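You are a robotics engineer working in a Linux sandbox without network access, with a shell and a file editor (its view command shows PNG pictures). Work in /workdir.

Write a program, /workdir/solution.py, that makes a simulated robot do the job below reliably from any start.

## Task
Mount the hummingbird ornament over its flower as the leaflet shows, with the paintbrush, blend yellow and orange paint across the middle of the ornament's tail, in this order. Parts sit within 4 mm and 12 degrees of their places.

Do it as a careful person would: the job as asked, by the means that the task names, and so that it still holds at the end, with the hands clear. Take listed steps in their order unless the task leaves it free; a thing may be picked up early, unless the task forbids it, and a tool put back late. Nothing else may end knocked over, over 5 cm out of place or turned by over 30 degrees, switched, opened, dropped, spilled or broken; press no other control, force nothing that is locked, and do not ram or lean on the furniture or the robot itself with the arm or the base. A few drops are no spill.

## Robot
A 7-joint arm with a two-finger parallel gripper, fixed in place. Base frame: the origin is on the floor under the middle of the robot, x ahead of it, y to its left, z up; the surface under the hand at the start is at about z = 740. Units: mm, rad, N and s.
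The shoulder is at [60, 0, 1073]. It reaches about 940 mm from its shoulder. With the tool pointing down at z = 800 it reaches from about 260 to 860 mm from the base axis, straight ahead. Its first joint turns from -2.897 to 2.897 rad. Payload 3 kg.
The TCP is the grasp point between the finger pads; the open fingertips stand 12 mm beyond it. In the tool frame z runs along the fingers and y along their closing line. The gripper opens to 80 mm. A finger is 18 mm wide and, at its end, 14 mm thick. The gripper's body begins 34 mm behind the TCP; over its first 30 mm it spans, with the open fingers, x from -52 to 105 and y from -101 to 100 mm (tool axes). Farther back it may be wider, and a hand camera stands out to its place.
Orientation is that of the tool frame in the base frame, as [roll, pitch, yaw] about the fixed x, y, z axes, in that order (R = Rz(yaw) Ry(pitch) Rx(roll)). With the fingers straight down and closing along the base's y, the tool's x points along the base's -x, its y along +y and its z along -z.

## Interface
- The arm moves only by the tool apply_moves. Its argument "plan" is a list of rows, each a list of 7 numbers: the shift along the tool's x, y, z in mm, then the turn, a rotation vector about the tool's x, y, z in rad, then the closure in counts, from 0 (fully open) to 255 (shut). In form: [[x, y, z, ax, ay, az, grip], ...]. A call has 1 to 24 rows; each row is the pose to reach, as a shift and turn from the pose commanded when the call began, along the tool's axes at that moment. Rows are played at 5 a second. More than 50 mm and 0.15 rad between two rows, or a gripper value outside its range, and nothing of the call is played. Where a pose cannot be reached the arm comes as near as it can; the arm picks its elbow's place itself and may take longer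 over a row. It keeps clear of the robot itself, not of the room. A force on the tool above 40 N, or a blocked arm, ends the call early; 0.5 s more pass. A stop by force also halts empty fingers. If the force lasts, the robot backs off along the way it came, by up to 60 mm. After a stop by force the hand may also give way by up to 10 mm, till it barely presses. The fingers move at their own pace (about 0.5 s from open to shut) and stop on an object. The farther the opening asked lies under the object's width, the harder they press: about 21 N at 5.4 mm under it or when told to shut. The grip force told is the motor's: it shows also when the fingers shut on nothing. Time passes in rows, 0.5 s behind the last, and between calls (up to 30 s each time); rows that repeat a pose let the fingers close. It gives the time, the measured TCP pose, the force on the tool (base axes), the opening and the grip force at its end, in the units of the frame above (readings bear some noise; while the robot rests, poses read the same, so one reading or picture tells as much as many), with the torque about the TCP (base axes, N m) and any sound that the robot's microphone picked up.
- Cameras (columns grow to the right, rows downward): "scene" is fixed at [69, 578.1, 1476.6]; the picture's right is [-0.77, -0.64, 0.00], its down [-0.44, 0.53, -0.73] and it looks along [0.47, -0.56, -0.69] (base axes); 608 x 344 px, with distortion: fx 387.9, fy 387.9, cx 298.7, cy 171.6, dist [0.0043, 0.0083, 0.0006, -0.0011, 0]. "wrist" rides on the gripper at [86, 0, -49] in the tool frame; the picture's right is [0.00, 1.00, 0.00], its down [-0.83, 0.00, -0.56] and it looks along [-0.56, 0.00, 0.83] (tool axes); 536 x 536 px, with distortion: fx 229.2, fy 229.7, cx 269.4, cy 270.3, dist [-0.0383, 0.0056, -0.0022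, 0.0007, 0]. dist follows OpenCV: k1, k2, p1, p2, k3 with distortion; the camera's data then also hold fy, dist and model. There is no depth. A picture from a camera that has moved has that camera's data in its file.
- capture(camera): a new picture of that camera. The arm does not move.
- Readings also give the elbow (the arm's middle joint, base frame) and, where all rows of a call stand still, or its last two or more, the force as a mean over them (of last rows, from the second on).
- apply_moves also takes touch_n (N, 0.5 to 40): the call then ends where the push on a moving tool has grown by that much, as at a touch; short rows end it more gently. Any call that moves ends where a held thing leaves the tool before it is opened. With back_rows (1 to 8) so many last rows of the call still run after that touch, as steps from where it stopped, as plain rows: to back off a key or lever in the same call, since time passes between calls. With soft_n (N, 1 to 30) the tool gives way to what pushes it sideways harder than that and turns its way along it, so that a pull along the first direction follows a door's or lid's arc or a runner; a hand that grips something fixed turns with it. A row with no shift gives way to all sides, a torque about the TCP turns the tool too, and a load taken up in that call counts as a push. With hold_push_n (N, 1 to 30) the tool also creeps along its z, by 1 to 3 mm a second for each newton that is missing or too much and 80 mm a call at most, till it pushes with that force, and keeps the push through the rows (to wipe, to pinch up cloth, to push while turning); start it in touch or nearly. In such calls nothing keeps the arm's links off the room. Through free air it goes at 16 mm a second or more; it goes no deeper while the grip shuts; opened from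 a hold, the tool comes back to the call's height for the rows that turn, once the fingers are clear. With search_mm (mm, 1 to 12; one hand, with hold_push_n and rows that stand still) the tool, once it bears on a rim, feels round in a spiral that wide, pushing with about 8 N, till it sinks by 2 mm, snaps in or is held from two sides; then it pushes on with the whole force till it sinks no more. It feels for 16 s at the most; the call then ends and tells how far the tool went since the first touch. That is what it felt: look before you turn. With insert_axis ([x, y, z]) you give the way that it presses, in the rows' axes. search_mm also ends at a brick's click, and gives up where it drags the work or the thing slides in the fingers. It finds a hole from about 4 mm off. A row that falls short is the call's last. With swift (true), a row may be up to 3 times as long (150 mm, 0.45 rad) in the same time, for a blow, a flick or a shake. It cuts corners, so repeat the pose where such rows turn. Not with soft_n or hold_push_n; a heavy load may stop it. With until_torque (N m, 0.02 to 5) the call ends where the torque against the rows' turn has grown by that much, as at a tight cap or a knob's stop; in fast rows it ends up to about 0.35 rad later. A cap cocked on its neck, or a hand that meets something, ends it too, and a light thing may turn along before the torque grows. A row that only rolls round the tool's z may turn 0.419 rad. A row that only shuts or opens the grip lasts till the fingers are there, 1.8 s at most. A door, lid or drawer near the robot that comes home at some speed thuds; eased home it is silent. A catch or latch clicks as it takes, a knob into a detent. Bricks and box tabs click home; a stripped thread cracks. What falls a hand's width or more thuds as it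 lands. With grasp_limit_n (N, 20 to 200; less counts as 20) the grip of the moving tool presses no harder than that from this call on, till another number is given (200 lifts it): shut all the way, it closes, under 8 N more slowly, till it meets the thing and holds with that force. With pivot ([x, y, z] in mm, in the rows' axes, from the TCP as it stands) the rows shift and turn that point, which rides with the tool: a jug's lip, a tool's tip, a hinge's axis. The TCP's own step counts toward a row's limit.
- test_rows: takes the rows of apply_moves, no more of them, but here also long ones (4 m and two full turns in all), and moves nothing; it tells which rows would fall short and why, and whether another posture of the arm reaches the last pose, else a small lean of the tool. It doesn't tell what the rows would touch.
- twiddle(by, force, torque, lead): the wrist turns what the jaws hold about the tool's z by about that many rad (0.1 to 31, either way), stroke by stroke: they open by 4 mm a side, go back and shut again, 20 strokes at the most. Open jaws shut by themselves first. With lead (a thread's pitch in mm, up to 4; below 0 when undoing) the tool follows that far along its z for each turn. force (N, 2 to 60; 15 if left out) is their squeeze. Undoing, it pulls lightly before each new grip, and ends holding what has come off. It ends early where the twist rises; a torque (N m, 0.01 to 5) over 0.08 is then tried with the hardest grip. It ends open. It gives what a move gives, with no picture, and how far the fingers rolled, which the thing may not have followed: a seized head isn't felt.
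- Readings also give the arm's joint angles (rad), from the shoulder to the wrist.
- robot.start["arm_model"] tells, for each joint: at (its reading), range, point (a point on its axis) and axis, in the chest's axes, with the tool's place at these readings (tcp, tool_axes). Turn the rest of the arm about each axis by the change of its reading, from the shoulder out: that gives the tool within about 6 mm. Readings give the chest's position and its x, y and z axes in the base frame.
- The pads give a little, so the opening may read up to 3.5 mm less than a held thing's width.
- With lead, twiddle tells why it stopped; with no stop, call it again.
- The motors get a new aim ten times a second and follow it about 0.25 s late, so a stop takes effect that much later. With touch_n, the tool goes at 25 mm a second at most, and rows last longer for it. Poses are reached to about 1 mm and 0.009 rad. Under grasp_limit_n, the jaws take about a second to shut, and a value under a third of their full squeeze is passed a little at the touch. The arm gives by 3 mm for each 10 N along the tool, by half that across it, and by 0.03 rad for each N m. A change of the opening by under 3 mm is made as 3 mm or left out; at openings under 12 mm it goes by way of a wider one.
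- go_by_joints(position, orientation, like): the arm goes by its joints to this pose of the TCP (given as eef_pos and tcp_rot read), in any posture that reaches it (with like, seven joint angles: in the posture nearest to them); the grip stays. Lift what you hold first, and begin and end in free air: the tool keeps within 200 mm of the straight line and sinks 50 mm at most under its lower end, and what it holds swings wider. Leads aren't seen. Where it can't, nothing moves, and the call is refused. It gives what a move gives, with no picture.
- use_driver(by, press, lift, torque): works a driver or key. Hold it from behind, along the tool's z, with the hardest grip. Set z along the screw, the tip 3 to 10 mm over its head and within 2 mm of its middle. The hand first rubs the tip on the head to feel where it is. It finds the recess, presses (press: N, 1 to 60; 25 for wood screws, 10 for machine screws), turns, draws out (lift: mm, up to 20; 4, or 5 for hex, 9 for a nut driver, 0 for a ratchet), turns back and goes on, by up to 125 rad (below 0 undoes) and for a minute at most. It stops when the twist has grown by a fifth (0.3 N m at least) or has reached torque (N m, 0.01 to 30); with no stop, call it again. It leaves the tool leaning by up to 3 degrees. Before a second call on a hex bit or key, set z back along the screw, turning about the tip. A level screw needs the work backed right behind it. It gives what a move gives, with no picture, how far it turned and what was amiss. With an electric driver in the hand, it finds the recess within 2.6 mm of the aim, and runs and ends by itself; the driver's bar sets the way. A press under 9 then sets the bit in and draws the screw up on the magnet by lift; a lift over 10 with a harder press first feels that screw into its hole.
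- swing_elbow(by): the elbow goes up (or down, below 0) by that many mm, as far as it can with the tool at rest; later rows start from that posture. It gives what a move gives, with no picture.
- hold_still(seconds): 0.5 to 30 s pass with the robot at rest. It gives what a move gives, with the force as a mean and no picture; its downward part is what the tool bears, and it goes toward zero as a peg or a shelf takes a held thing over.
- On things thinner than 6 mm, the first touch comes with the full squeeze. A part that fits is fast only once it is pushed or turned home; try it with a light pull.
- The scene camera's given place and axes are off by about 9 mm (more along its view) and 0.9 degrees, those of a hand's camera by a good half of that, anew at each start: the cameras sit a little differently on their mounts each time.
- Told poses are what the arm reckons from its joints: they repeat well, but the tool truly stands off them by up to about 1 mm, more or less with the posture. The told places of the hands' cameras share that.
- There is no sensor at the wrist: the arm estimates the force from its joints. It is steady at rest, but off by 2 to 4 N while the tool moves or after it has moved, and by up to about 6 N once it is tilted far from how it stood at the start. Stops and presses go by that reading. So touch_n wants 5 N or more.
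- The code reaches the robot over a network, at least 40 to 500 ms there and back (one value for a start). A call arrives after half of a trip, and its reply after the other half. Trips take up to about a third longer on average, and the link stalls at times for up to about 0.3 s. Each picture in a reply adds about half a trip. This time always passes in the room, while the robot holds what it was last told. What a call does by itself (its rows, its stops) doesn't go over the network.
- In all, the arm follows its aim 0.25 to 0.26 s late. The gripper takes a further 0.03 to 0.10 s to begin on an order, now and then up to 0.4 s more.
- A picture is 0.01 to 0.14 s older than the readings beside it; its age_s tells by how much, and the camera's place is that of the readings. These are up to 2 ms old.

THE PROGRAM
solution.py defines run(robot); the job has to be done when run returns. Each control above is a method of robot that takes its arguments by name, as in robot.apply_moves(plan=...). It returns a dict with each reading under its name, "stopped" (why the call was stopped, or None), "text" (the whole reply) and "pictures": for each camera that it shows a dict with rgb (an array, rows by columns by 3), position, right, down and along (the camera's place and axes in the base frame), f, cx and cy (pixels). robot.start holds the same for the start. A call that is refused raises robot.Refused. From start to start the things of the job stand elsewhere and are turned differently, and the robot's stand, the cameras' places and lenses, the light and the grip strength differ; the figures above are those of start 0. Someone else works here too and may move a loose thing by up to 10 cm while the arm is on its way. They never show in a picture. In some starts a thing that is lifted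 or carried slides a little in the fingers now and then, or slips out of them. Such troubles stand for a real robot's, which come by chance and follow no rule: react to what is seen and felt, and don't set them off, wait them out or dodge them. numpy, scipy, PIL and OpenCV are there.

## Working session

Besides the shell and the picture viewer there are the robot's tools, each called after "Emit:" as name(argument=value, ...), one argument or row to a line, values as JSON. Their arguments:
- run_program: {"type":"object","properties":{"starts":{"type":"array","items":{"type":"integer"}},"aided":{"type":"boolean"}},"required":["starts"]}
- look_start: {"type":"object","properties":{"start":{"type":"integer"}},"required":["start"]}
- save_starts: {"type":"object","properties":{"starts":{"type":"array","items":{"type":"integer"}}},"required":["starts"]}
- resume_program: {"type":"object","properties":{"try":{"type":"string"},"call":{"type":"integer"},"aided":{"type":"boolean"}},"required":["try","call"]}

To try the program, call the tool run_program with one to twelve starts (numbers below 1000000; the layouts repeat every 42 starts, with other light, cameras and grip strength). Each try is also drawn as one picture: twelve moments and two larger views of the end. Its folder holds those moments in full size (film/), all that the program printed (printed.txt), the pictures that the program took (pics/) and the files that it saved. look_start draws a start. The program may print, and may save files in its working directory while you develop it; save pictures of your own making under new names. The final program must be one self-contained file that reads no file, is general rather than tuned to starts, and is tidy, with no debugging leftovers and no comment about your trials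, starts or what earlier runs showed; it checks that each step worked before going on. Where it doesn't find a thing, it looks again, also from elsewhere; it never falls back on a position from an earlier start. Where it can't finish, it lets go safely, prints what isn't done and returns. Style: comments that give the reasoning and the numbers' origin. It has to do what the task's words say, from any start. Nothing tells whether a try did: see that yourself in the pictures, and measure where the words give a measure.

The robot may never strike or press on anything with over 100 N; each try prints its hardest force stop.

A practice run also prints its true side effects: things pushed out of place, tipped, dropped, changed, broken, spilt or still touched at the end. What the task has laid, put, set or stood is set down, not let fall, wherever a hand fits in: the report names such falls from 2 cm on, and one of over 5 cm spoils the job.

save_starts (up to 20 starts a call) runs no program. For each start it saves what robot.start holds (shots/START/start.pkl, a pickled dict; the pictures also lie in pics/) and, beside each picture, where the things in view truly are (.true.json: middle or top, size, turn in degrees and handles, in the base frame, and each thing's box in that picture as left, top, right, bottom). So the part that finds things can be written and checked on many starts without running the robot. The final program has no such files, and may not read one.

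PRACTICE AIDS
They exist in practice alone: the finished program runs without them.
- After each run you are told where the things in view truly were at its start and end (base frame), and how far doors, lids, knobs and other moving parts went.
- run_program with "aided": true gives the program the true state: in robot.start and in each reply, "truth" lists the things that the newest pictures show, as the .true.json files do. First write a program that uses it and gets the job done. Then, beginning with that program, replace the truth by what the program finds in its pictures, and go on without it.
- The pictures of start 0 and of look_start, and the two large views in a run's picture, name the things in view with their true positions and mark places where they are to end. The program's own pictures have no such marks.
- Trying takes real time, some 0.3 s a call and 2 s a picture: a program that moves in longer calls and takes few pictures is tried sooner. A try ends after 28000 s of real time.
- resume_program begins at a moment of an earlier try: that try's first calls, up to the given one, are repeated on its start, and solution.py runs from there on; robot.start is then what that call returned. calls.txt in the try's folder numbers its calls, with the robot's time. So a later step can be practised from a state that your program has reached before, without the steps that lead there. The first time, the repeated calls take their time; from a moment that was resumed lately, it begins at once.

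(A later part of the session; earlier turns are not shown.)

```bash
cd /workdir && cat src/10_geom.py src/20_room.py src/30_vision.py
```

```text
import collections
import functools
import itertools
import math

import cv2
import numpy as np
from scipy.spatial import ConvexHull, KDTree
from scipy.spatial.transform import Rotation

# Lengths are in mm, angles in rad, and a pose is a 4 x 4 matrix in the base frame.
DEG = math.pi / 180
TABLE = 740.0
X, Y, Z = np.eye(3)


class Setback(Exception):
    """A step did not work out; the caller may look again and retry."""


class Regrip(Setback):
    """The held thing has to be put down and taken anew."""


# ---------------------------------------------------------------------------------------------
# Geometry
# ---------------------------------------------------------------------------------------------

def unit(v):
    v = np.asarray(v, float)
    return v / np.maximum(np.linalg.norm(v, axis=-1, keepdims=True), 1e-12)


def pose(p=(0, 0, 0), rotation=None):
    T = np.eye(4)
    T[:3, 3] = p
    if rotation is not None:
        T[:3, :3] = rotation
    return T


def shift(x=0.0, y=0.0, z=0.0):
    return pose((x, y, z))


def turn(vector):
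    return pose(rotation=cv2.Rodrigues(np.asarray(vector, float))[0])


def inverse(T):
    """Not by transposing, with which rounding errors would grow in poses that are often refined."""
    return np.linalg.inv(T)


def apply(T, points):
    return np.asarray(points, float) @ T[:3, :3].T + T[:3, 3]


def rotvec(T):
    return Rotation.from_matrix(T[:3, :3]).as_rotvec()


def difference(A, B):
    """Distance and angle between two poses."""
    return np.linalg.norm(A[:3, 3] - B[:3, 3]), np.linalg.norm(rotvec(inverse(A) @ B))


def between(A, B, share):
    T = A @ turn(share * rotvec(inverse(A) @ B))
    T[:3, 3] = A[:3, 3] + share * (B[:3, 3] - A[:3, 3])
    return T


def line(A, B, step, turn_step=0.1):
    """Poses from A (left out) to B, at most a step apart."""
    distance, angle = difference(A, B)
    n = max(1, math.ceil(distance / step), math.ceil(angle / turn_step))
    return [between(A, B, k / n) for k in range(1, n + 1)]


def heading(v):
    return math.atan2(v[1], v[0])


def angle_between(a, b):
    return math.atan2(np.linalg.norm(np.cross(a, b)), np.dot(a, b))


def wrap(angle):
    return (angle + math.pi) % (2 * math.pi) - math.pi


def frame(p, z_axis, y_axis):
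    """The pose at p with this z axis and a y axis as near as possible to the given one."""
    z = unit(z_axis)
    x = unit(np.cross(y_axis, z))
    return pose(p, np.c_[x, np.cross(z, x), z])


def rolled(T, y_axis):
    """A pose turned about its x, till its y is as near as possible to the given axis."""
    return frame(T[:3, 3], T[:3, 0], y_axis) @ turn(-90 * DEG * Y)


# Fingers straight down, camera on the side of the base's -x.
DOWN = pose(rotation=np.diag([-1.0, 1.0, -1.0]))


# ---------------------------------------------------------------------------------------------
# Kinematics. The link lengths are those of robot.start["arm_model"], turned back to zero
# readings. The third joint is held at zero, which is the elbow-up posture.
# ---------------------------------------------------------------------------------------------

SHOULDER = np.array([60.0, 0.0, 1073.0])
UPPER, FORE, ELBOW_OFFSET, WRIST_OFFSET, WRIST_TO_TCP = 316.0, 384.0, 82.5, 88.0, 207.0
# Inside the joints' ranges, and clear of the stretched elbow (0.467) and straight wrist (0).
JOINT_LOW = np.array([-2.6, -1.0, -1.0, 0.55, -2.4, 0.22, -3.55])
JOINT_HIGH = np.array([2.6, 1.65, 1.0, 2.92, 2.4, 3.0, 1.98])
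# Work is planned within those limits; corrections and routes may pass them by this much.
JOINT_SLACK = np.array([0.1, 0.1, 0.1, 0.05, 0.1, 0.1, 0.08])


def forward(q):
    T = pose(SHOULDER) @ turn(q[0] * Z) @ turn(q[1] * Y) @ turn(q[2] * Z)
    T = T @ shift(ELBOW_OFFSET, 0, UPPER) @ turn(q[3] * Y) @ shift(-ELBOW_OFFSET, 0, FORE)
    T = T @ turn(q[4] * Z) @ turn(q[5] * Y) @ shift(-WRIST_OFFSET, 0, WRIST_TO_TCP)
    return T @ turn(q[6] * Z)


def posture(T):
    """Joint angles, elbow and wrist centre for a tool pose; None if it is out of reach.

    The wrist centre stands off the tool's axis towards the forearm, and the forearm's
    direction follows from the wrist centre, so the two are iterated."""
    upper, fore = math.hypot(UPPER, ELBOW_OFFSET), math.hypot(FORE, ELBOW_OFFSET)
    upper_kink, fore_kink = math.atan2(ELBOW_OFFSET, UPPER), math.atan2(ELBOW_OFFSET, FORE)
    z = T[:3, 2]
    hub = T[:3, 3] - WRIST_TO_TCP * z - SHOULDER
    side = -unit(hub - (hub @ z) * z)
    for _ in range(20):
        wrist = hub + WRIST_OFFSET * side
        reach, q1 = np.linalg.norm(wrist), heading(wrist)
        cosine = (reach ** 2 - upper ** 2 - fore ** 2) / (2 * upper * fore)
        bend = math.acos(max(-1.0, min(1.0, cosine)))
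        lean = (math.acos(wrist[2] / reach)
                - math.atan2(fore * math.sin(bend), upper + fore * math.cos(bend)))
        q2, q4 = lean - upper_kink, bend + upper_kink + fore_kink
        out = np.array([math.cos(q1), math.sin(q1), 0.0])
        forearm = math.sin(q2 + q4) * out + math.cos(q2 + q4) * Z
        change = -unit(forearm - (forearm @ z) * z) - side
        if change @ change < 1e-8:
            break
        side = unit(side + 0.8 * change)
    else:
        return None
    across = np.array([-out[1], out[0], 0.0])
    q5 = math.atan2(z @ across, z @ (math.cos(q2 + q4) * out - math.sin(q2 + q4) * Z))
    q6 = math.acos(max(-1.0, min(1.0, forearm @ z)))
    middle = (JOINT_LOW[6] + JOINT_HIGH[6]) / 2
    q7 = middle + wrap(math.atan2(-side @ T[:3, 1], side @ T[:3, 0]) - middle)
    q = np.array([q1, q2, 0.0, q4, q5, q6, q7])
    if (q < JOINT_LOW - JOINT_SLACK).any() or (q > JOINT_HIGH + JOINT_SLACK).any():
        return None
    return q, SHOULDER + upper * (math.sin(lean) * out + math.cos(lean) * Z), SHOULDER + wrist


def strain(T):
    """Grows from zero as a pose nears a joint's end, the stretched elbow or a straight wrist."""
    found = posture(T)
    if found is None:
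        return math.inf
    q = found[0]
    margin = np.minimum(q - JOINT_LOW, JOINT_HIGH - q)
    return float(np.sum(np.maximum(0, 1 - margin / 0.35) ** 2) + 0.2 * max(0.0, abs(q[4]) - 0.8)
                 + 10 * (margin < 0).any())


# ---------------------------------------------------------------------------------------------
# Keeping clear. Things are clouds of surface points, the hand is a set of boxes in the tool
# frame (low and high corner, from its outline in the scene camera), the arm a few capsules.
# ---------------------------------------------------------------------------------------------

HAND_BOXES = [[(-23, -102, -108), (23, 102, -34)],     # body
              [(-53, -17, -80), (-23, 17, -38)],       # block on its back
              [(23, -8, -95), (72, 8, -62)],           # camera stalk
              [(70, -15, -76), (106, 15, -44)],        # camera
              [(-46, -90, -150), (46, 100, -100)]]     # last link with its lug and cable
CORNER_BITS = np.array([[i, j, k] for i in (0, 1) for j in (0, 1) for k in (0, 1)])


def finger_boxes(gap):
    boxes = []
    for low, high in [((-9, gap / 2, -8), (9, gap / 2 + 14, 12)),
                      ((-11, gap / 2 + 1, -34), (11, gap / 2 + 25, -8))]:
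        boxes += [[low, high], [(low[0], -high[1], low[2]), (high[0], -low[1], high[2])]]
    return boxes


def box_distance(boxes, points):
    """Least distance of the points from the boxes; below zero where one is inside."""
    if not len(points):
        return 100.0
    boxes = np.asarray(boxes, float)
    out = np.maximum(boxes[:, None, 0] - points, points - boxes[:, None, 1])
    return (np.linalg.norm(np.maximum(out, 0), axis=2) + np.minimum(out.max(2), 0)).min()


def height_of(boxes, T):
    """Height of the boxes' lowest corner over the table."""
    boxes = np.asarray(boxes, float)
    corners = boxes[:, :1] + CORNER_BITS * (boxes[:, 1:] - boxes[:, :1])
    return apply(T, corners)[..., 2].min() - TABLE


def capsule_distance(a, b, radius, points):
    distance = min(a[2], b[2]) - TABLE
    if len(points):
        share = np.clip((points - a) @ (b - a) / ((b - a) @ (b - a)), 0, 1)
        distance = min(distance, np.linalg.norm(points - a - share[:, None] * (b - a), axis=1).min())
    return distance - radius


def clearance(T, gap, points, load=None, table_under_fingers=True):
    """The least room around hand, arm and load; -inf where the pose is out of reach.

    load is the held thing's (shape, pose in the tool frame)."""
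    found = posture(T)
    if found is None:
        return -math.inf
    _, elbow, wrist = found
    local = apply(inverse(T), points)
    local = local[(np.abs(local - (25, 0, -30)) < (140, 150, 170)).all(1)]
    fingers = finger_boxes(gap)
    room = [box_distance(HAND_BOXES + fingers, local),
            height_of(HAND_BOXES + (fingers if table_under_fingers else []), T)]
    if load is not None:
        shape, grip = load
        room += [box_distance(shape.boxes, apply(inverse(grip), local)),
                 apply(T @ grip, shape.corners)[:, 2].min() - TABLE]
    hub = T[:3, 3] - WRIST_TO_TCP * T[:3, 2]
    # The forearm's shell passes the wrist on one side, up to 130 mm from its centre.
    aside = 72 * unit(np.cross(T[:3, 2], wrist - hub))
    high = points[points[:, 2] > min(hub[2], wrist[2]) - 170]
    for a, b, radius in [(hub + 60 * T[:3, 2], hub - 45 * T[:3, 2], 50),
                         (wrist - aside, wrist + aside, 58), (wrist, elbow, 70),
                         (wrist - aside, elbow, 55), (wrist + aside, elbow, 55)]:
        room.append(capsule_distance(a, b, radius, high))
    return min(room)


def joint_path(start, goal):
    """Tool poses along the straight way between two postures, a row's length apart."""
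    poses, last = [], forward(start)
    for share in np.linspace(0, 1, 2 + int(40 * np.abs(goal - start).max())):
        T = forward(start + share * (goal - start))
        distance, angle = difference(last, T)
        if distance > 24 or angle > 0.09:
            poses.append(T)
            last = T
    return poses + [forward(goal)]


def find_route(start, goal, room):
    """Poses that lead from start to goal with room(pose) to spare all the way; None if none do.

    The way is up, across and down, as low as it may be. Where that is blocked, as by the
    leaflet, it goes by a pose drawn in towards the robot. The way up or down may be tight,
    if it has to be, and is then slower."""
    def ramp(T, height, wanted):
        top = shift(z=max(0.0, height - T[2, 3])) @ T
        poses = line(T, top, 2 * wanted) if top[2, 3] > T[2, 3] else []
        least = min(room(T) - 2.5, wanted)
        return (top, poses) if room(top) >= 18 and all(room(P) >= least for P in poses) else (None, [])

    for wanted, drawn_in in itertools.product((9.5, 3.5), (False, True)):
        for height in (0, 830, 870, 910, 950, 1000, 1060):
            (a, up), (b, down) = ramp(start, height, wanted), ramp(goal, height, wanted)
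            if a is None or b is None:
                continue
            stops = [posture(a)[0], posture(b)[0]]
            if drawn_in:
                stops[1:1] = [np.array([q[0], 0, 0, 2.0, 0, 1.14, q[6]]) for q in stops]
            across = [T for p, q in zip(stops, stops[1:]) for T in joint_path(p, q)]
            if all(room(T) >= 18 for T in across):
                return up + across + down[-2::-1] + ([goal] if down else [])
    return None


# ---------------------------------------------------------------------------------------------
# Pictures
# ---------------------------------------------------------------------------------------------

class Mount:
    """Where a camera is said to sit on the hand, and how it truly stands off that place."""

    def __init__(self, told):
        self.told = told
        self.error = np.eye(4)
        self.calibrated = False
        self.table_colour = None


def told_camera(picture):
    axes = np.c_[picture["right"], picture["down"], picture["along"]]
    return pose(picture["position"], Rotation.from_matrix(axes).as_matrix())


class View:
    """One picture with its camera. gap is the fingers' opening; None for the fixed camera."""

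    def __init__(self, picture, mount, gap=None):
        self.rgb = np.asarray(picture["rgb"])
        self.image = cv2.GaussianBlur(self.rgb.astype(np.float32), (0, 0), 0.6)
        self.told, self.mount, self.gap = told_camera(picture), mount, gap
        self.focal = np.array([picture["f"], picture.get("fy", picture["f"])])
        self.centre = np.array([picture["cx"], picture["cy"]])
        self.dist = np.array(picture.get("dist", np.zeros(5)), float)
        self.maps = {}

    @property
    def camera(self):
        return self.told @ self.mount.error

    @property
    def tool(self):
        """The tool's pose; the camera's told place is steadier than the eef_pos reading."""
        return self.told @ inverse(self.mount.told)

    def project(self, points, camera=None):
        local = apply(inverse(self.camera if camera is None else camera), points)
        flat = np.clip(local[..., :2] / np.maximum(local[..., 2:], 1.0), -1.9, 1.9)
        x, y = flat[..., 0], flat[..., 1]
        k1, k2, p1, p2, k3 = self.dist
        r = x * x + y * y
        radial = 1 + r * (k1 + r * (k2 + r * k3))
        return np.stack([x * radial + 2 * p1 * x * y + p2 * (r + 2 * x * x),
                         y * radial + p1 * (r + 2 * y * y) + 2 * p2 * x * y],
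                        -1) * self.focal + self.centre

    def rays(self, pixels):
        K = np.array([[self.focal[0], 0, self.centre[0]], [0, self.focal[1], self.centre[1]], Z])
        flat = cv2.undistortPoints(np.asarray(pixels, float).reshape(-1, 1, 2), K, self.dist)[:, 0]
        return unit(np.c_[flat, np.ones(len(flat))] @ self.camera[:3, :3].T)

    def on_plane(self, pixels, z):
        rays, origin = self.rays(pixels), self.camera[:3, 3]
        return origin + rays * ((z - origin[2]) / np.minimum(rays[:, 2], -1e-3))[:, None]

    def silhouette(self, pieces, T):
        mask = np.zeros(self.rgb.shape[:2], np.uint8)
        for piece in pieces:
            hull = cv2.convexHull(np.round(16 * self.project(apply(T, piece))).astype(np.int32))
            cv2.fillConvexPoly(mask, hull, 1, shift=4)
        return mask

    def unhidden(self):
        """1 where the picture shows the room rather than the hand."""
        key = ("unhidden", self.mount.calibrated)
        if key not in self.maps:
            hidden = np.zeros(self.rgb.shape[:2], np.uint8)
            if self.gap is not None:
                boxes = np.array(finger_boxes(self.gap), float)
                corners = boxes[:, :1] + CORNER_BITS * (boxes[:, 1:] - boxes[:, :1])
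                hidden = self.silhouette(corners, self.tool)
                # The edge of the gripper's body runs across the foot of the picture.
                edge = self.project(apply(self.tool, [(17, y, -34.5) for y in range(-60, 61, 20)]))
                rows, columns = np.ogrid[:len(hidden), :len(hidden[0])]
                hidden[rows > np.interp(columns, *edge.T)] = 1
                # An uncalibrated camera may be 10 mm off, 25 px at the fingers' distance.
                width = 5 if self.mount.calibrated else 51
                hidden = cv2.dilate(hidden, np.ones((width, width), np.uint8))
            hidden[:3] = hidden[-3:] = hidden[:, :3] = hidden[:, -3:] = 1
            self.maps[key] = 1.0 - hidden.astype(np.float32)
        return self.maps[key]


def sample(image, pixels, method=cv2.INTER_LINEAR):
    """The image's values at pixels of any shape (..., 2); zero outside."""
    flat = np.asarray(pixels, np.float32).reshape(-1, 2)
    padded = np.resize(flat, (len(flat) // 1024 + 1, 1024, 2))      # remap wants a 2-D grid
    values = cv2.remap(image, padded, None, method).reshape((-1,) + image.shape[2:])
    return values[:len(flat)].reshape(np.shape(pixels)[:-1] + image.shape[2:])


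# ---------------------------------------------------------------------------------------------
# Fitting shapes to pictures. A shape is a union of convex pieces, so its outline in a picture
# is made of the pieces' convex hulls; marks are flat openings in its top faces.
# ---------------------------------------------------------------------------------------------

def rim(pixels, points, spacing):
    """Points along the convex hull of a projected piece, with the outward normals there."""
    order = cv2.convexHull(pixels.astype(np.float32), returnPoints=False)[:, 0]
    after = np.roll(order, -1)
    edges = pixels[after] - pixels[order]
    lengths = np.linalg.norm(edges, axis=1) + 1e-9
    ends = np.cumsum(lengths)
    along = np.arange(spacing / 2, ends[-1], spacing)
    k = np.searchsorted(ends, along)
    share = (1 - (ends[k] - along) / lengths[k])[:, None]
    normals = unit(np.c_[edges[:, 1], -edges[:, 0]])
    return (points[order[k]] * (1 - share) + points[after[k]] * share, normals[k],
            (normals, (normals * pixels[order]).sum(1)))


def contour(view, pieces, T, spacing=2.0):
    """Points of the pieces' joint silhouette (in their frame), its normals in the picture, and
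    the number of each point's piece."""
    rims = [rim(view.project(apply(T, piece)), piece, spacing) for piece in pieces]
    owner = np.concatenate([np.full(len(r[0]), k) for k, r in enumerate(rims)])
    points, normals = np.vstack([r[0] for r in rims]), np.vstack([r[1] for r in rims])
    outside = view.project(apply(T, points)) + 1.5 * normals
    keep = np.ones(len(points), bool)
    for k, (_, _, (sides, offsets)) in enumerate(rims):
        keep &= (owner == k) | ((outside @ sides.T - offsets).max(1) > 0)
    return points[keep], normals[keep], owner[keep]


def in_sight(view, points, hidden_by=()):
    """Which points neither the hand nor one of the things (shape, pose) in hidden_by covers."""
    seen = sample(view.unhidden(), view.project(points)) > 0.99
    for shape, T in hidden_by:
        seen &= ~shape.hides(T, view.camera[:3, 3], points)
    return seen


def marks_in_view(view, shape, T, spacing=2.0):
    """Points on the marks that face the camera, and their normals in the picture."""
    eye = apply(inverse(T), view.camera[:3, 3])
    rims = [rim(view.project(apply(T, mark)), mark, spacing)
            for mark in shape.marks if unit(eye - mark.mean(0))[2] > 0.3]
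    return np.vstack([np.empty((0, 3))] + [r[0] for r in rims]), np.vstack([np.empty((0, 2))] + [r[1] for r in rims])


def outline(view, shape, T, hidden_by=(), spacing=2.0):
    """The points of silhouette and marks that are in sight, and their normals in the picture."""
    points, normals, owner = contour(view, shape.pieces, T, spacing)
    marks, mark_normals = marks_in_view(view, shape, T, spacing / 2)
    points = np.vstack([points[owner < shape.outlined], marks])
    normals = np.vstack([normals[owner < shape.outlined], mark_normals])
    seen = in_sight(view, apply(T, points), hidden_by)
    return points[seen], normals[seen]


def find_edges(view, pixels, normals, reach):
    """How far along each normal the strongest nearby colour step lies, and whether there is one."""
    steps = np.arange(-reach - 1, reach + 1.01, 0.25)
    lines = pixels[:, None] + steps[:, None] * normals[:, None]
    across = (normals[:, ::-1] * (1, -1))[:, None]
    profile = sum(sample(view.image, lines + k * across, cv2.INTER_CUBIC) for k in (-0.8, 0, 0.8)) / 3
    slope = np.linalg.norm(profile[:, 4:] - profile[:, :-4], axis=2)
    steps = steps[2:-2]
    peaks = (slope[:, 2:-2] >= slope[:, 1:-3]) & (slope[:, 2:-2] > slope[:, 3:-1])
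    nearness = np.exp(-0.5 * (steps[2:-2] / (0.8 * reach)) ** 2)
    best = 2 + np.argmax(np.sqrt(slope[:, 2:-2]) * peaks * nearness, axis=1)
    rows = np.arange(len(pixels))
    left, top, right = (slope[rows, best + k] for k in (-2, 0, 2))
    vertex = np.clip(0.5 * (left - right) / np.minimum(left - 2 * top + right, -1e-6), -1, 1)
    # Grain alone gives slopes of up to about 3 grey levels a pixel.
    return steps[best] + 0.5 * vertex, peaks[rows, best - 2] & (top > 4)


def twist(x):
    return shift(*x[:3]) @ turn(x[3:6])


def adjust(sightings, place, spread, reaches, x=None, also=lambda x: ()):
    """Gauss-Newton fit of parameters to the edges seen, held to zero by their spread.

    sightings lists (view, shape, hidden_by); place(x) gives each one's shape and camera pose.
    also(x) gives further misfits, scaled like pixels.
    Returns the parameters and the share of the outline that has an edge within a pixel."""
    spread = np.asarray(spread, float)
    free = np.flatnonzero(spread)
    x = np.zeros(len(spread)) if x is None else np.array(x, float)
    support = 0.0
    for reach in reaches:
        marks, count = [], 0
        for (view, shape, hidden_by), (T, camera) in zip(sightings, place(x)):
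            points, normals = outline(view, shape, T, hidden_by)
            pixels = view.project(apply(T, points), camera)
            offsets, found = find_edges(view, pixels, normals, reach)
            marks.append((view, points[found], normals[found], ((pixels * normals).sum(1) + offsets)[found]))
            count += len(points)
        edges = sum(len(m[1]) for m in marks)
        if edges < 12:
            return x, 0.0

        def misfit(x):
            return np.concatenate([(view.project(apply(T, points), camera) * normals).sum(1) - seen
                                   for (view, points, normals, seen), (T, camera) in zip(marks, place(x))]
                                  + [also(x)])

        residual = misfit(x)
        jacobian = np.stack([(misfit(x + 1e-4 * np.eye(len(x))[k]) - residual) / 1e-4 for k in free], 1)
        step = np.zeros(len(free))
        for _ in range(6):
            # Cauchy weights. Neighbouring points share their errors, so each counts as 1.5 px.
            weight = 1 / (1 + ((residual + jacobian @ step) / (0.25 * reach)) ** 2) / 1.5 ** 2
            weight[edges:] = 1 / 1.5 ** 2
            step = -np.linalg.solve((jacobian.T * weight) @ jacobian + np.diag(spread[free] ** -2),
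                                    (jacobian.T * weight) @ residual + x[free] / spread[free] ** 2)
        x[free] += step
        support = np.sum(np.abs(residual + jacobian @ step)[:edges] < 1.0) / count
    return x, support


def fit(views, shape, T, spread, about=None, hidden_by=(), reaches=(5, 4, 3, 2, 2), start=None, height=None):
    """Refines a pose. spread: how far it may shift along and turn about the axes of `about`
    (by default the base's axes at the shape's origin); zero holds that freedom fixed.
    start is a first guess of that change, and height one that a touch has told for the origin."""
    about = pose(T[:3, 3]) if about is None else about
    local = inverse(about) @ T

    def place(x):
        return [(about @ twist(x) @ local, view.camera) for view in views]

    def touch(x):
        return [] if height is None else [((about @ twist(x) @ local)[2, 3] - height) / 0.15]

    x, support = adjust([(view, shape, hidden_by) for view in views], place, spread, reaches, start, touch)
    return about @ twist(x) @ local, support


def calibrate(views, shape, T):
    """Fits the hand camera's true place, together with a known shape standing on the table.

    Each view also gets a small freedom of its own, for the arm's posture-dependent error."""
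    mount = views[0].mount
    spread = [6, 6, 10, DEG, DEG, DEG] + [20, 20, 0.4, 0, 0, 0.2]
    spread += [0.3, 0.3, 0.3, 0.08 * DEG, 0.08 * DEG, 0.08 * DEG] * len(views)
    before = mount.error

    def place(x):
        return [(T @ twist(x[6:12]), view.told @ before @ twist(x) @ twist(x[12 + 6 * k:]))
                for k, view in enumerate(views)]

    x, support = adjust([(view, shape, ()) for view in views], place, spread, (12, 9, 6, 4, 3, 2, 2))
    mount.error = before @ twist(x)
    return T @ twist(x[6:12]), support
```

```bash
cd /workdir && cat src/55_held.py src/60_arm.py src/70_scene.py src/72_grasps.py
```

```text
# ---------------------------------------------------------------------------------------------
# What the fingers hold. The pads fix all but three freedoms: a part may slide along them (the
# tool's x and z) and pivot between them (about its y).
# ---------------------------------------------------------------------------------------------

STILL = np.array([0.7, 0.3, 0.7, 0.012, 0.02, 0.012])
SLID = np.array([2.5, 0.3, 2.5, 0.012, 0.15, 0.012])
WOBBLED = np.array([2.5, 1.0, 2.5, 0.07, 0.15, 0.07])
SLIDE_COST = 4.5      # a slide has to explain this many more points of the silhouette


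class HeldPart:
    """Finds the held part's pose in one picture. grip is its last known pose in the tool frame;
    behind lists the things (shape, pose) whose colours must not be taken for its own."""

    def __init__(self, view, shape, grip, behind):
        self.view, self.shape, self.before = view, shape, view.tool @ grip
        local = apply(grip, shape.cloud) * (1, 0, 1)
        pinched = local[(np.abs(local - 2 * Z) < 10).all(1)]
        self.pads = view.tool @ pose(pinched.mean(0) if len(pinched) else 2 * Z)
        self.own = np.max([colour_map(view, name) for name, _, weight in shape.patches if weight > 0.25], 0)
        self.only_own = self.own * view.unhidden()
        # Faces in the hand's shadow are too dark to show their colour.
        self.own = np.maximum(self.own, colour_map(view, "shade"))
        for other, T in behind:
            if other is not PLINTH and apply(inverse(view.camera @ shift(z=20)) @ T, other.corners)[:, 2].min() > 0:
                self.only_own[cv2.dilate(view.silhouette(other.pieces, T), np.ones((5, 5), np.uint8)) > 0] = 0

    def misses(self, T, shifts):
        """For copies of a pose moved by the shifts: how much of the silhouette is not borne out.

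        It wants a step in the picture, with the part's colour on its inside only. The three
        freedoms move it up and down the picture, so its level stretches count most."""
        view = self.view
        points, normals, _ = contour(view, self.shape.pieces, T)
        marks, mark_normals = marks_in_view(view, self.shape, T)
        outer = np.arange(len(points) + len(marks)) < len(points)
        points, normals = np.vstack([points, marks]), np.vstack([normals, mark_normals])
        pixels = view.project(apply(T, points) + np.reshape(shifts, (-1, 1, 3)))
        step = sample(view.image, pixels + 1.5 * normals) - sample(view.image, pixels - 1.5 * normals)
        miss = np.where(outer, 0.6, 0.3) * np.maximum(0, 1 - np.linalg.norm(step, axis=-1) / 20) - 0.15
        if self.shape is not BIRD:
            miss += outer * (1 - sample(self.own, pixels - 2.5 * normals)
                             + 0.6 * sample(self.only_own, pixels + 2.5 * normals))
        return (miss * sample(view.unhidden(), pixels)) @ (0.1 + normals[:, 1] ** 2)

    def guesses(self, T, count=4):
        """The likeliest slides and pivots, from a grid over all three."""
        local = inverse(self.pads) @ T
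        focus = self.shape.marks[1].mean(0) if self.shape is BRUSH else self.shape.middle
        sight = unit((self.view.camera[:3, 3] - apply(T, focus)) @ self.pads[:3, :3] * (1, 0, 1))
        # Across the line of sight a mm is 2 px; along it the picture changes little.
        shifts = grid(np.arange(-10, 10.1, 0.8), np.arange(-6, 6.1, 3), 0)[:, :2] @ [np.cross(Y, sight), sight]
        lever = np.linalg.norm(apply(local, self.shape.corners)[:, [0, 2]], axis=1).max()
        angles = np.linspace(-0.5, 0.5, 2 * int(lever / 3) + 1)
        changes = np.vstack([np.c_[shifts, np.tile(angle * Y, (len(shifts), 1))] for angle in angles])
        costs = ((changes / SLID) ** 2).sum(1) + np.concatenate(
            [self.misses(self.pads @ turn(angle * Y) @ local, shifts @ self.pads[:3, :3].T) for angle in angles])
        best = []
        for _ in range(count):
            best.append(changes[costs.argmin()])
            costs[(np.abs(changes - best[-1]) < (3, 1, 3, 1, 0.06, 1)).all(1)] = math.inf
        return best

    def fit(self, height=None):
        """The part's pose in the tool frame, and the fit's quality. height is that of the part's
        origin, if a touch has told it."""
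        view, shape, T = self.view, self.shape, self.before
        # Wings and petals are no flat plates, so these also settle out of the pads' plane.
        still = STILL * (3 if shape is BIRD else 1)
        slid = WOBBLED if shape in (BIRD, FLOWER) else SLID
        options = []
        for start in [None, np.zeros(6)] + self.guesses(T):
            spread = still if start is None else slid
            found, support = fit([view], shape, T, spread, self.pads, (), (4, 3, 2, 2), start, height)
            change = inverse(self.pads) @ found @ inverse(T) @ self.pads
            oddness = np.sum((np.r_[change[:3, 3], rotvec(change)] / spread) ** 2) + (0 if start is None else SLIDE_COST)
            options.append((self.misses(found, (0, 0, 0))[0] + oddness, found, support))
        _, found, support = min(options, key=lambda option: option[0])
        points = apply(found, shape.patches[0][1])
        points = points[in_sight(view, points)]
        share = sample(self.own, view.project(points)).mean() if len(points) > 2 else support
        return inverse(view.tool) @ found, (support + share) / 2


class HeldBrush(HeldPart):
    def misses(self, T, shifts):
        """The brush runs straight up the picture, so only what changes along it tells its pose:
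        its colours, and the steps at both ends of ferrule and bristles."""
        view = self.view

        def seen(image, points):
            return sample(image, view.project(apply(T, points) + np.reshape(shifts, (-1, 1, 3))))

        def share(colour, low, high, z):
            return seen(colour_map(view, colour), grid(np.linspace(low, high, 8), 0, z)).mean(-1)

        miss = (12 * (2 - share("blue", 33, 39.5, 4.2) - share("warm", 41, 47, 4.2))
                + 6 * (share("warm", 90, 96, 0) - share("warm", 83, 89, 0))
                + 6 * (share("blue", -104, -92, 0) - share("blue", -86, -74, 0)))
        for mark in self.shape.marks:
            step = (seen(view.image, mark + 0.6 * X) - seen(view.image, mark - 0.6 * X)).mean(1)
            miss -= 3 * np.log1p(np.linalg.norm(step, axis=-1) / 5)
        return miss


# ---------------------------------------------------------------------------------------------
# The arm
# ---------------------------------------------------------------------------------------------

class Arm:
    """Moves are given as poses in the base frame and sent as rows from the measured pose."""

    def __init__(self, robot):
        self.robot = robot
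        self.reading = robot.start
        self.closure = 0
        self.mount_samples = []
        self.mount = Mount(inverse(self.pose) @ told_camera(robot.start["pictures"]["wrist"]))

    @property
    def pose(self):
        return pose(self.reading["eef_pos"], Rotation.from_euler("xyz", self.reading["tcp_rot"]).as_matrix())

    @property
    def gap(self):
        return float(self.reading["finger_gap"])

    @property
    def force(self):
        return np.array(self.reading["contact_force"], float)

    def play(self, poses, origin=None, **options):
        """Plays the poses, one a row. False if a touch, a force or the arm's reach ended it.

        origin is the present pose where a picture has told it better than the readings do."""
        for first in range(0, len(poses), 24):
            here = inverse(self.pose if origin is None else origin if first == 0 else poses[first - 1])
            rows = [[*map(float, (here @ T)[:3, 3]), *map(float, rotvec(here @ T)), self.closure]
                    for T in poses[first:first + 24]]
            self.reading = self.robot.apply_moves(plan=rows, **options)
            if self.reading["stopped"] or "out of reach" in self.reading["text"]:
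                return False
        return True

    def slide(self, goal, step=20.0, origin=None, **options):
        return self.play(line(self.pose if origin is None else origin, goal, step), origin, **options)

    def set_gap(self, gap, **options):
        self.closure = int(round(255 * (1 - min(max(gap, 0), 80) / 80)))
        self.play([self.pose], **options)

    def wait(self):
        self.reading = self.robot.hold_still(seconds=1.0)

    def go(self, goal, room):
        route = find_route(self.pose, goal, room)
        if route is None:
            raise Setback("no free way for the arm")
        if not self.play(route):
            raise Setback("the arm was stopped on its way")
        self.keep_elbow_up(room)

    def keep_elbow_up(self, room):
        """The arm's own choice of elbow drifts; bring it back to the posture planned with."""
        found = posture(self.pose)
        if found is not None and np.linalg.norm(found[1] - self.reading["elbow"]) > 70 and room(self.pose) > 15:
            try:
                self.reading = self.robot.go_by_joints(
                    position=self.reading["eef_pos"], orientation=self.reading["tcp_rot"],
                    like=found[0].tolist())
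            except self.robot.Refused:
                pass

    def look(self):
        picture = self.robot.capture(camera="wrist")["pictures"]["wrist"]
        if not self.mount.calibrated:
            # eef_pos is noisy by some tenths of a mm, so the told mount is averaged.
            self.mount_samples.append(inverse(self.pose) @ told_camera(picture))
            samples = np.array(self.mount_samples)
            self.mount.told = pose(samples[:, :3, 3].mean(0),
                                   Rotation.from_matrix(samples[:, :3, :3]).mean().as_matrix())
        return View(picture, self.mount, self.gap)

    def aimed_at(self, target, distance, azimuth, tilt):
        """The tool pose whose camera sees the target along a line tilted towards the azimuth."""
        T = turn(azimuth * Z) @ turn((math.acos(self.mount.told[2, 2]) - tilt) * Y) @ DOWN
        T[:3, 3] = np.asarray(target) - apply(T @ self.mount.told, (0, 0, distance))
        return T


# ---------------------------------------------------------------------------------------------
# Where things are
# ---------------------------------------------------------------------------------------------

# In the order in which they are looked for: what is found no longer misleads the later ones.
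SHAPES = {"leaflet": LEAFLET, "plinth": PLINTH, "block": BLOCK, "post": POST, "stem": STEM,
          "dish": DISH, "rest": REST, "brush": BRUSH, "flower": FLOWER, "lower leaf": LEAF,
          "upper leaf": LEAF, "bird": BIRD}
ALWAYS_FLAT = ("leaflet", "plinth", "block", "dish", "rest")
GOOD = 0.62         # quality: true poses reach 0.7 to 1, false ones stay under 0.55


def upright(T):
    return T[2, 2] > math.cos(6 * DEG)


class Scene:
    def __init__(self, fixed_camera):
        self.poses = {}
        self.mounted = []       # the parts that ride on the plinth
        self.table = None
        self.fixtures = balls((*fixed_camera, 70))

    def known(self, *but):
        return [(SHAPES[name], T) for name, T in self.poses.items() if name not in but]

    def cloud(self, *but):
        return np.vstack([self.fixtures] + [apply(T, shape.cloud) for shape, T in self.known(*but)])

    def middle(self, name):
        return apply(self.poses[name], SHAPES[name].middle)

    def note(self, name, T):
        if name == "brush":
            # It is round, so the roll about its length is chosen with its y level.
            T = rolled(T, np.cross(Z, T[:3, 0]))
        if name == "plinth" and self.mounted:
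            # With its holes filled it looks the same both ways round; nobody turns it that far.
            if T[:3, 0] @ self.poses[name][:3, 0] < 0:
                T = T @ turn(math.pi * Z)
            for part in self.mounted:
                self.poses[part] = T @ inverse(self.poses[name]) @ self.poses[part]
        self.poses[name] = T

    def on_table(self, points, margin=10):
        return (points[:, :2] @ self.table.equations[:, :2].T + self.table.equations[:, 2]).max(1) < -margin

    def ground(self, place):
        """The height of what a thing at this place would lie on."""
        tops = [T[2, 3] + SHAPES[name].corners[:, 2].max() for name, T in self.poses.items()
                if name in ("plinth", "block")
                and (np.abs(apply(inverse(T), place))[:2] < SHAPES[name].corners.max(0)[:2]).all()]
        return max(tops, default=TABLE)

    def seek(self, name, views, centre=SHOULDER, reach=1150):
        """Searches the views for a thing within reach of a centre; returns pose and quality."""
        shape, evidence = SHAPES[name], Evidence(views, self.known(name))
        height = TABLE + (60 if name == "leaflet" else min(shape.middle[2], 15) + 3)
        places = blobs(evidence, shape, centre, reach, height, self.on_table, 6 if name == "leaflet" else 4)
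        # Height and tilt only show in several views of a calibrated camera.
        solid = len(views) > 1 and views[0].mount.calibrated
        if name == "brush":
            # It lies on the table, or up to 9 mm higher and 7 degrees askew on dish or rest.
            found = search(evidence, shape, places, shift(z=TABLE + 9), FLAT + 0.3 * solid * (FREE - FLAT))
            if solid and found[1] < 0.75:       # once it has fallen, it may lean on anything
                return max(found, search(evidence, shape, places, shift(z=TABLE + 20)), key=lambda option: option[1])
            return found
        found = [search(evidence, shape, places, self.poses.get(name, shift(z=TABLE)), FLAT)]
        places = [place + (self.ground(place) - TABLE) * Z for place in places[:2]]
        if solid and name not in ALWAYS_FLAT:
            found += [search(evidence, shape, [place], shift(z=place[2] - height) @ rest, FLAT)
                      for place in places for rest in rests_of(shape)]
        T, quality = max(found, key=lambda option: option[1])
        # The bird rests on whichever tips meet the table, and a fallen part may lean on something.
        if (name == "bird" and len(views) > 1) or (solid and name not in ALWAYS_FLAT and quality < 0.82):
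            other, other_quality = search(evidence, shape, places)
            if other_quality > quality + 0.04:
                T, quality = other, other_quality
        # It may even have been caught by the parts on the plinth.
        if solid and name not in ALWAYS_FLAT and quality < 0.75 and self.mounted:
            places = [place for z in (45, 75, 105)
                      for place in blobs(evidence, shape, self.middle("plinth"), 100, TABLE + z, self.on_table, 1)]
            other, other_quality = search(evidence, shape, places)
            if other_quality > quality + 0.04:
                T, quality = other, other_quality
        return T, quality

    def chart(self, views):
        """Finds all things in the overview pictures, well enough to keep clear of them."""
        self.table = table_outline(Evidence(views))
        self.poses = {}
        for name in SHAPES:
            if name in self.poses:
                continue
            T, quality = self.seek(name, views)
            # Until the camera is calibrated, the edges of several views do not quite meet.
            if quality > GOOD - 0.15:
                self.note(name, T)
                if name == "block":
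                    self.stock_block(Evidence(views))

    def stock_block(self, evidence):
        """The block is the same both ways round, but for the post and the stem in it."""
        slots = {"post": POST_IN_BLOCK, "stem": STEM_IN_BLOCK}
        ways = [self.poses["block"] @ turn(angle * Z) for angle in (0, math.pi)]
        T = max(ways, key=lambda T: sum(evidence.agreement(SHAPES[n], T @ slots[n]) for n in slots))
        self.poses["block"] = T
        for name, slot in slots.items():
            if evidence.agreement(SHAPES[name], T @ slot) > 0.15:
                self.poses[name] = T @ slot

    def add_wall(self):
        """Takes the table's edge behind the leaflet for a wall."""
        back = self.poses["leaflet"][:3, 1]
        corners = cv2.boxPoints(cv2.minAreaRect(self.table.points[self.table.vertices].astype(np.float32)))
        k = np.argmax((corners + np.roll(corners, -1, 0)) @ back[:2])
        edge = np.linspace(corners[k], corners[(k + 1) % 4], 70)
        wall = [np.c_[edge, np.full(len(edge), z)] for z in np.arange(TABLE, 1300, 25)]
        self.fixtures = np.vstack([self.fixtures] + wall)

    def watch(self, view, hiding=()):
        """Follows things that someone has moved: those that this view shows to be gone."""
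        evidence = Evidence([view])
        for name, T in list(self.poses.items()):
            shape = SHAPES[name]
            points = apply(T, shape.patches[0][1])
            if name in self.mounted + ["leaflet"] or np.linalg.norm(points[0] - view.camera[:3, 3]) > 450:
                continue
            visible = in_sight(view, points, self.known(name) + list(hiding))
            if visible.mean() > 0.6 and evidence.at(shape.colour, points[visible]).mean() < 0.5:
                found, quality = self.seek(name, [view], self.middle(name), 130)
                if quality > GOOD + 0.1:
                    self.note(name, found)


# ---------------------------------------------------------------------------------------------
# How each part may be held, and where it goes
# ---------------------------------------------------------------------------------------------

# tool: the tool's pose in the part's frame, once the fingers are shut.
Grasp = collections.namedtuple("Grasp", "tool width opening cost skew", defaults=[0.0])
MOVING_ONLY = 3.0   # grasps of this cost are not firm enough for mounting
APPROACH = 45.0     # the hand comes in, and leaves, along its fingers over this length
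EMPTY = 1.2         # the opening reads less than this on nothing; a wing is 3 mm thick
GRIP_FORCE = 25.0   # more than the jaws give; asking for a limit makes them close gently


def entry(grasp):
    """The tool's pose in the part's frame before the fingers shut."""
    return grasp.tool @ shift(z=3) @ turn(grasp.skew * X) @ shift(z=-3)


def grasps_at(shape, centre, closing, width, cost=0.0, depths=(0, 4), depth_cost=0.04):
    """All ways to pinch a shape at one spot: from all round the closing line, with the camera
    on either side, and with the spot some depths out from the TCP towards the fingertips."""
    found = []
    opening = max(width + 12, 18)
    fingers = finger_boxes(opening) + finger_boxes(width + 6)
    start = np.cross(closing, X if abs(unit(closing)[0]) < 0.7 else Y)
    for side, roll, depth in itertools.product((1, -1), range(0, 360, 10), depths):
        tool = frame(centre, start, side * np.asarray(closing)) @ turn(roll * DEG * Y) @ shift(z=-depth)
        points = apply(inverse(tool), shape.cloud)
        if (box_distance(HAND_BOXES, points) > 3 and box_distance(fingers, points) > 0.5
                and all(box_distance(fingers[:4], points + back * Z) > 1 for back in (12, 24, 36))):
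            found.append(Grasp(tool, width, opening, cost + depth_cost * (depth - depths[0])))
    return found


def bird_grasps():
    """Best is a wing near its root, where it is broad and a push on the peg has little lever.
    Head, tail and peg serve to move it, where it lies so that no wing can be had."""
    def normal(plate):
        return np.linalg.svd(plate - plate.mean(0))[2][2]

    tail = np.array(TAIL)[:, :3]
    found = (grasps_at(BIRD, (20, 0, 31), Y, 19, MOVING_ONLY, (3, 6))
             + grasps_at(BIRD, tail.mean(0), normal(tail), 3, MOVING_ONLY, (2, 7))
             + grasps_at(BIRD, tail.mean(0), Y, 21, MOVING_ONLY + 0.5, (2, 7))
             + [g for d in (X, Y) for g in grasps_at(BIRD, 7 * Z, d, 5, MOVING_ONLY, (4, 8))])
    for wing, out in itertools.product(np.array([RIGHT_WING, LEFT_WING])[..., :3], (0.35, 0.55)):
        spot = (1 - out) * wing[[1, 6]].mean(0) + out * wing[[3, 4, 5]].mean(0)
        found += grasps_at(BIRD, spot, normal(wing), 3, (out - 0.35) / 2, (0, 4, 9))
    return found


def brush_grasps():
    """For painting it is held near its middle, with the bristles in the camera's view. Only the
    handle's line of contact with the pads keeps it from pivoting, so that should be long."""
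    found, along = [], np.linspace(-15, 15, 61)[:, None] * X
    for x, lean, depth, side in itertools.product((10, 22, -2, -14, 34, 46, -30, -46, -62, -76),
                                                  (0, 10, 20, 30, -15, -30), range(3, 13), (math.pi, 0)):
        tool = shift(x) @ turn((math.pi - lean * DEG) * Y) @ turn(side * Z) @ shift(z=-depth)
        contact = apply(inverse(tool), along + x * X)
        length = 0.5 * np.sum((np.abs(contact[:, 0]) < 9) & (contact[:, 2] < 11))
        firm = side and lean >= 0 and -14 <= x <= 22
        if length > 8 and (firm or (depth in (4, 7, 9, 10) and lean % 15 == 0)):
            width = np.interp(x, (-89, 10, 52), (5, 10, 8.4))
            cost = abs(x - 10) / 80 + (19 - length) / 20 + 0.04 * depth
            found += [Grasp(turn(roll * DEG * X) @ tool, width, width + 9, cost + abs(roll) / 25 + MOVING_ONLY * (not firm))
                      for roll in (0, -12, 12)]
    return found


@functools.cache
def grasps_of(shape):
    """Post and stem are held as low as leaves their top in the camera's view. The greater depths
    are for parts that lie on the table. The widths are the openings read when holding each part."""
    level = [np.array([math.cos(a), math.sin(a), 0]) for a in np.arange(8) * math.pi / 8]
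    if shape is POST:
        return [g for d in (X, Y) for z, cost in [(68, 0), (78, 0.2)]
                for g in grasps_at(shape, z * Z, d, 14, cost, (0, 7, 10, 13))]
    if shape is STEM:
        return [g for d in (X, Y) for z, cost in [(46, 0), (56, 0.2), (22, 0), (12, 0.2)]
                for g in grasps_at(shape, z * Z, d, 8, cost, (0, 9.5, 13, 17))]
    if shape is LEAF:
        # Along the leaf, one finger stands over the blade, which then cannot droop. A leaf on its
        # edge is taken by the faces with the hole.
        return (grasps_at(shape, 8 * Z, Y, 16, 0.1, (5.5, 7.5, 9.5, 12), 0.15)
                + grasps_at(shape, 9 * Z, X, 16, 0, (8, 9.5, 11), 0.15)
                + grasps_at(shape, 5 * Z, Y, 16, MOVING_ONLY, (7, 10, 13))
                + grasps_at(shape, 6.5 * Z, Z, 13, MOVING_ONLY, (7, 10, 13)))
    if shape is FLOWER:
        return ([g for d in level[1::2] for g in grasps_at(shape, 27 * Z, d, 42, 0, (0, 3, 6))]
                + [g for d in level for g in grasps_at(shape, 6 * Z, d, 20, 0.5, (6, 9))])
    return bird_grasps() if shape is BIRD else brush_grasps()


@functools.cache
def skew_grasps_of(shape):
    """Grasps on wing or tail that come in askew; the closing fingers turn the bird straight."""
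    found = []
    for grasp, angle in itertools.product(grasps_of(shape), (-24, -12, 12, 24)):
        if grasp.width == 3:
            skewed = grasp._replace(opening=24, cost=MOVING_ONLY + grasp.cost + abs(angle) / 20, skew=angle * DEG)
            points = apply(inverse(entry(skewed)), shape.cloud)
            if all(box_distance(HAND_BOXES + finger_boxes(24), points + back * Z) > 1 for back in (0, 15, 30)):
                found.append(skewed)
    return found


def fits_over_table(T, grasp):
    return T[2, 2] < 0.1 and height_of(HAND_BOXES, T) > 4 and height_of(finger_boxes(grasp.opening), T) > 0.7


def pose_cost(T, grasp, points, margin=2.0):
    """The cost of gripping or letting go at this tool pose; inf if the hand cannot."""
    if not fits_over_table(T, grasp) or posture(shift(z=60) @ T) is None:
        return math.inf
    least, worst = math.inf, 0.0
    for back in (0, 15, 30, APPROACH):
        there = T @ shift(z=-back)
        room = clearance(there, grasp.opening, points, table_under_fingers=False)
        if room < margin + 2 * (back == APPROACH):
            return math.inf
        least, worst = min(least, room), max(worst, strain(there))
    return worst + 0.5 * angle_between(T[:3, 2], -Z) ** 2 + 0.06 * max(0.0, 7 - least)


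# holder: what it goes into or onto. place: its seat in the holder's frame, as the leaflet shows.
# travel: how far it slides from the first contact to the seat. turns: what leaves it the same.
Seat = collections.namedtuple("Seat", "holder place travel turns")
HOLE_DEPTH, FLOWER_SOCKET, POST_SOCKET = 16.0, 12.0, 17.5
QUARTERS = [turn(k * 90 * DEG * Z) for k in range(4)]
SEATS = {
    "post": Seat("plinth", shift(*POST_HOLE, PLINTH_TOP - HOLE_DEPTH), HOLE_DEPTH, QUARTERS),
    "stem": Seat("plinth", shift(*STEM_HOLE, PLINTH_TOP - HOLE_DEPTH), HOLE_DEPTH,
                 QUARTERS + [T @ end_over_end(STEM_LENGTH) for T in QUARTERS]),
    "lower leaf": Seat("stem", shift(z=HOLE_DEPTH), STEM_LENGTH - HOLE_DEPTH, [np.eye(4)]),
    "upper leaf": Seat("stem", shift(z=HOLE_DEPTH + LEAF_HEIGHT) @ turn(-90 * DEG * Z),
                       STEM_LENGTH - HOLE_DEPTH - LEAF_HEIGHT, [np.eye(4)]),
    "flower": Seat("stem", shift(z=STEM_LENGTH - FLOWER_SOCKET), FLOWER_SOCKET,
                   [turn(k * 45 * DEG * Z) for k in range(8)]),
    "bird": Seat("post", shift(z=POST_LENGTH - POST_SOCKET), POST_SOCKET, [np.eye(4)]),
}
```

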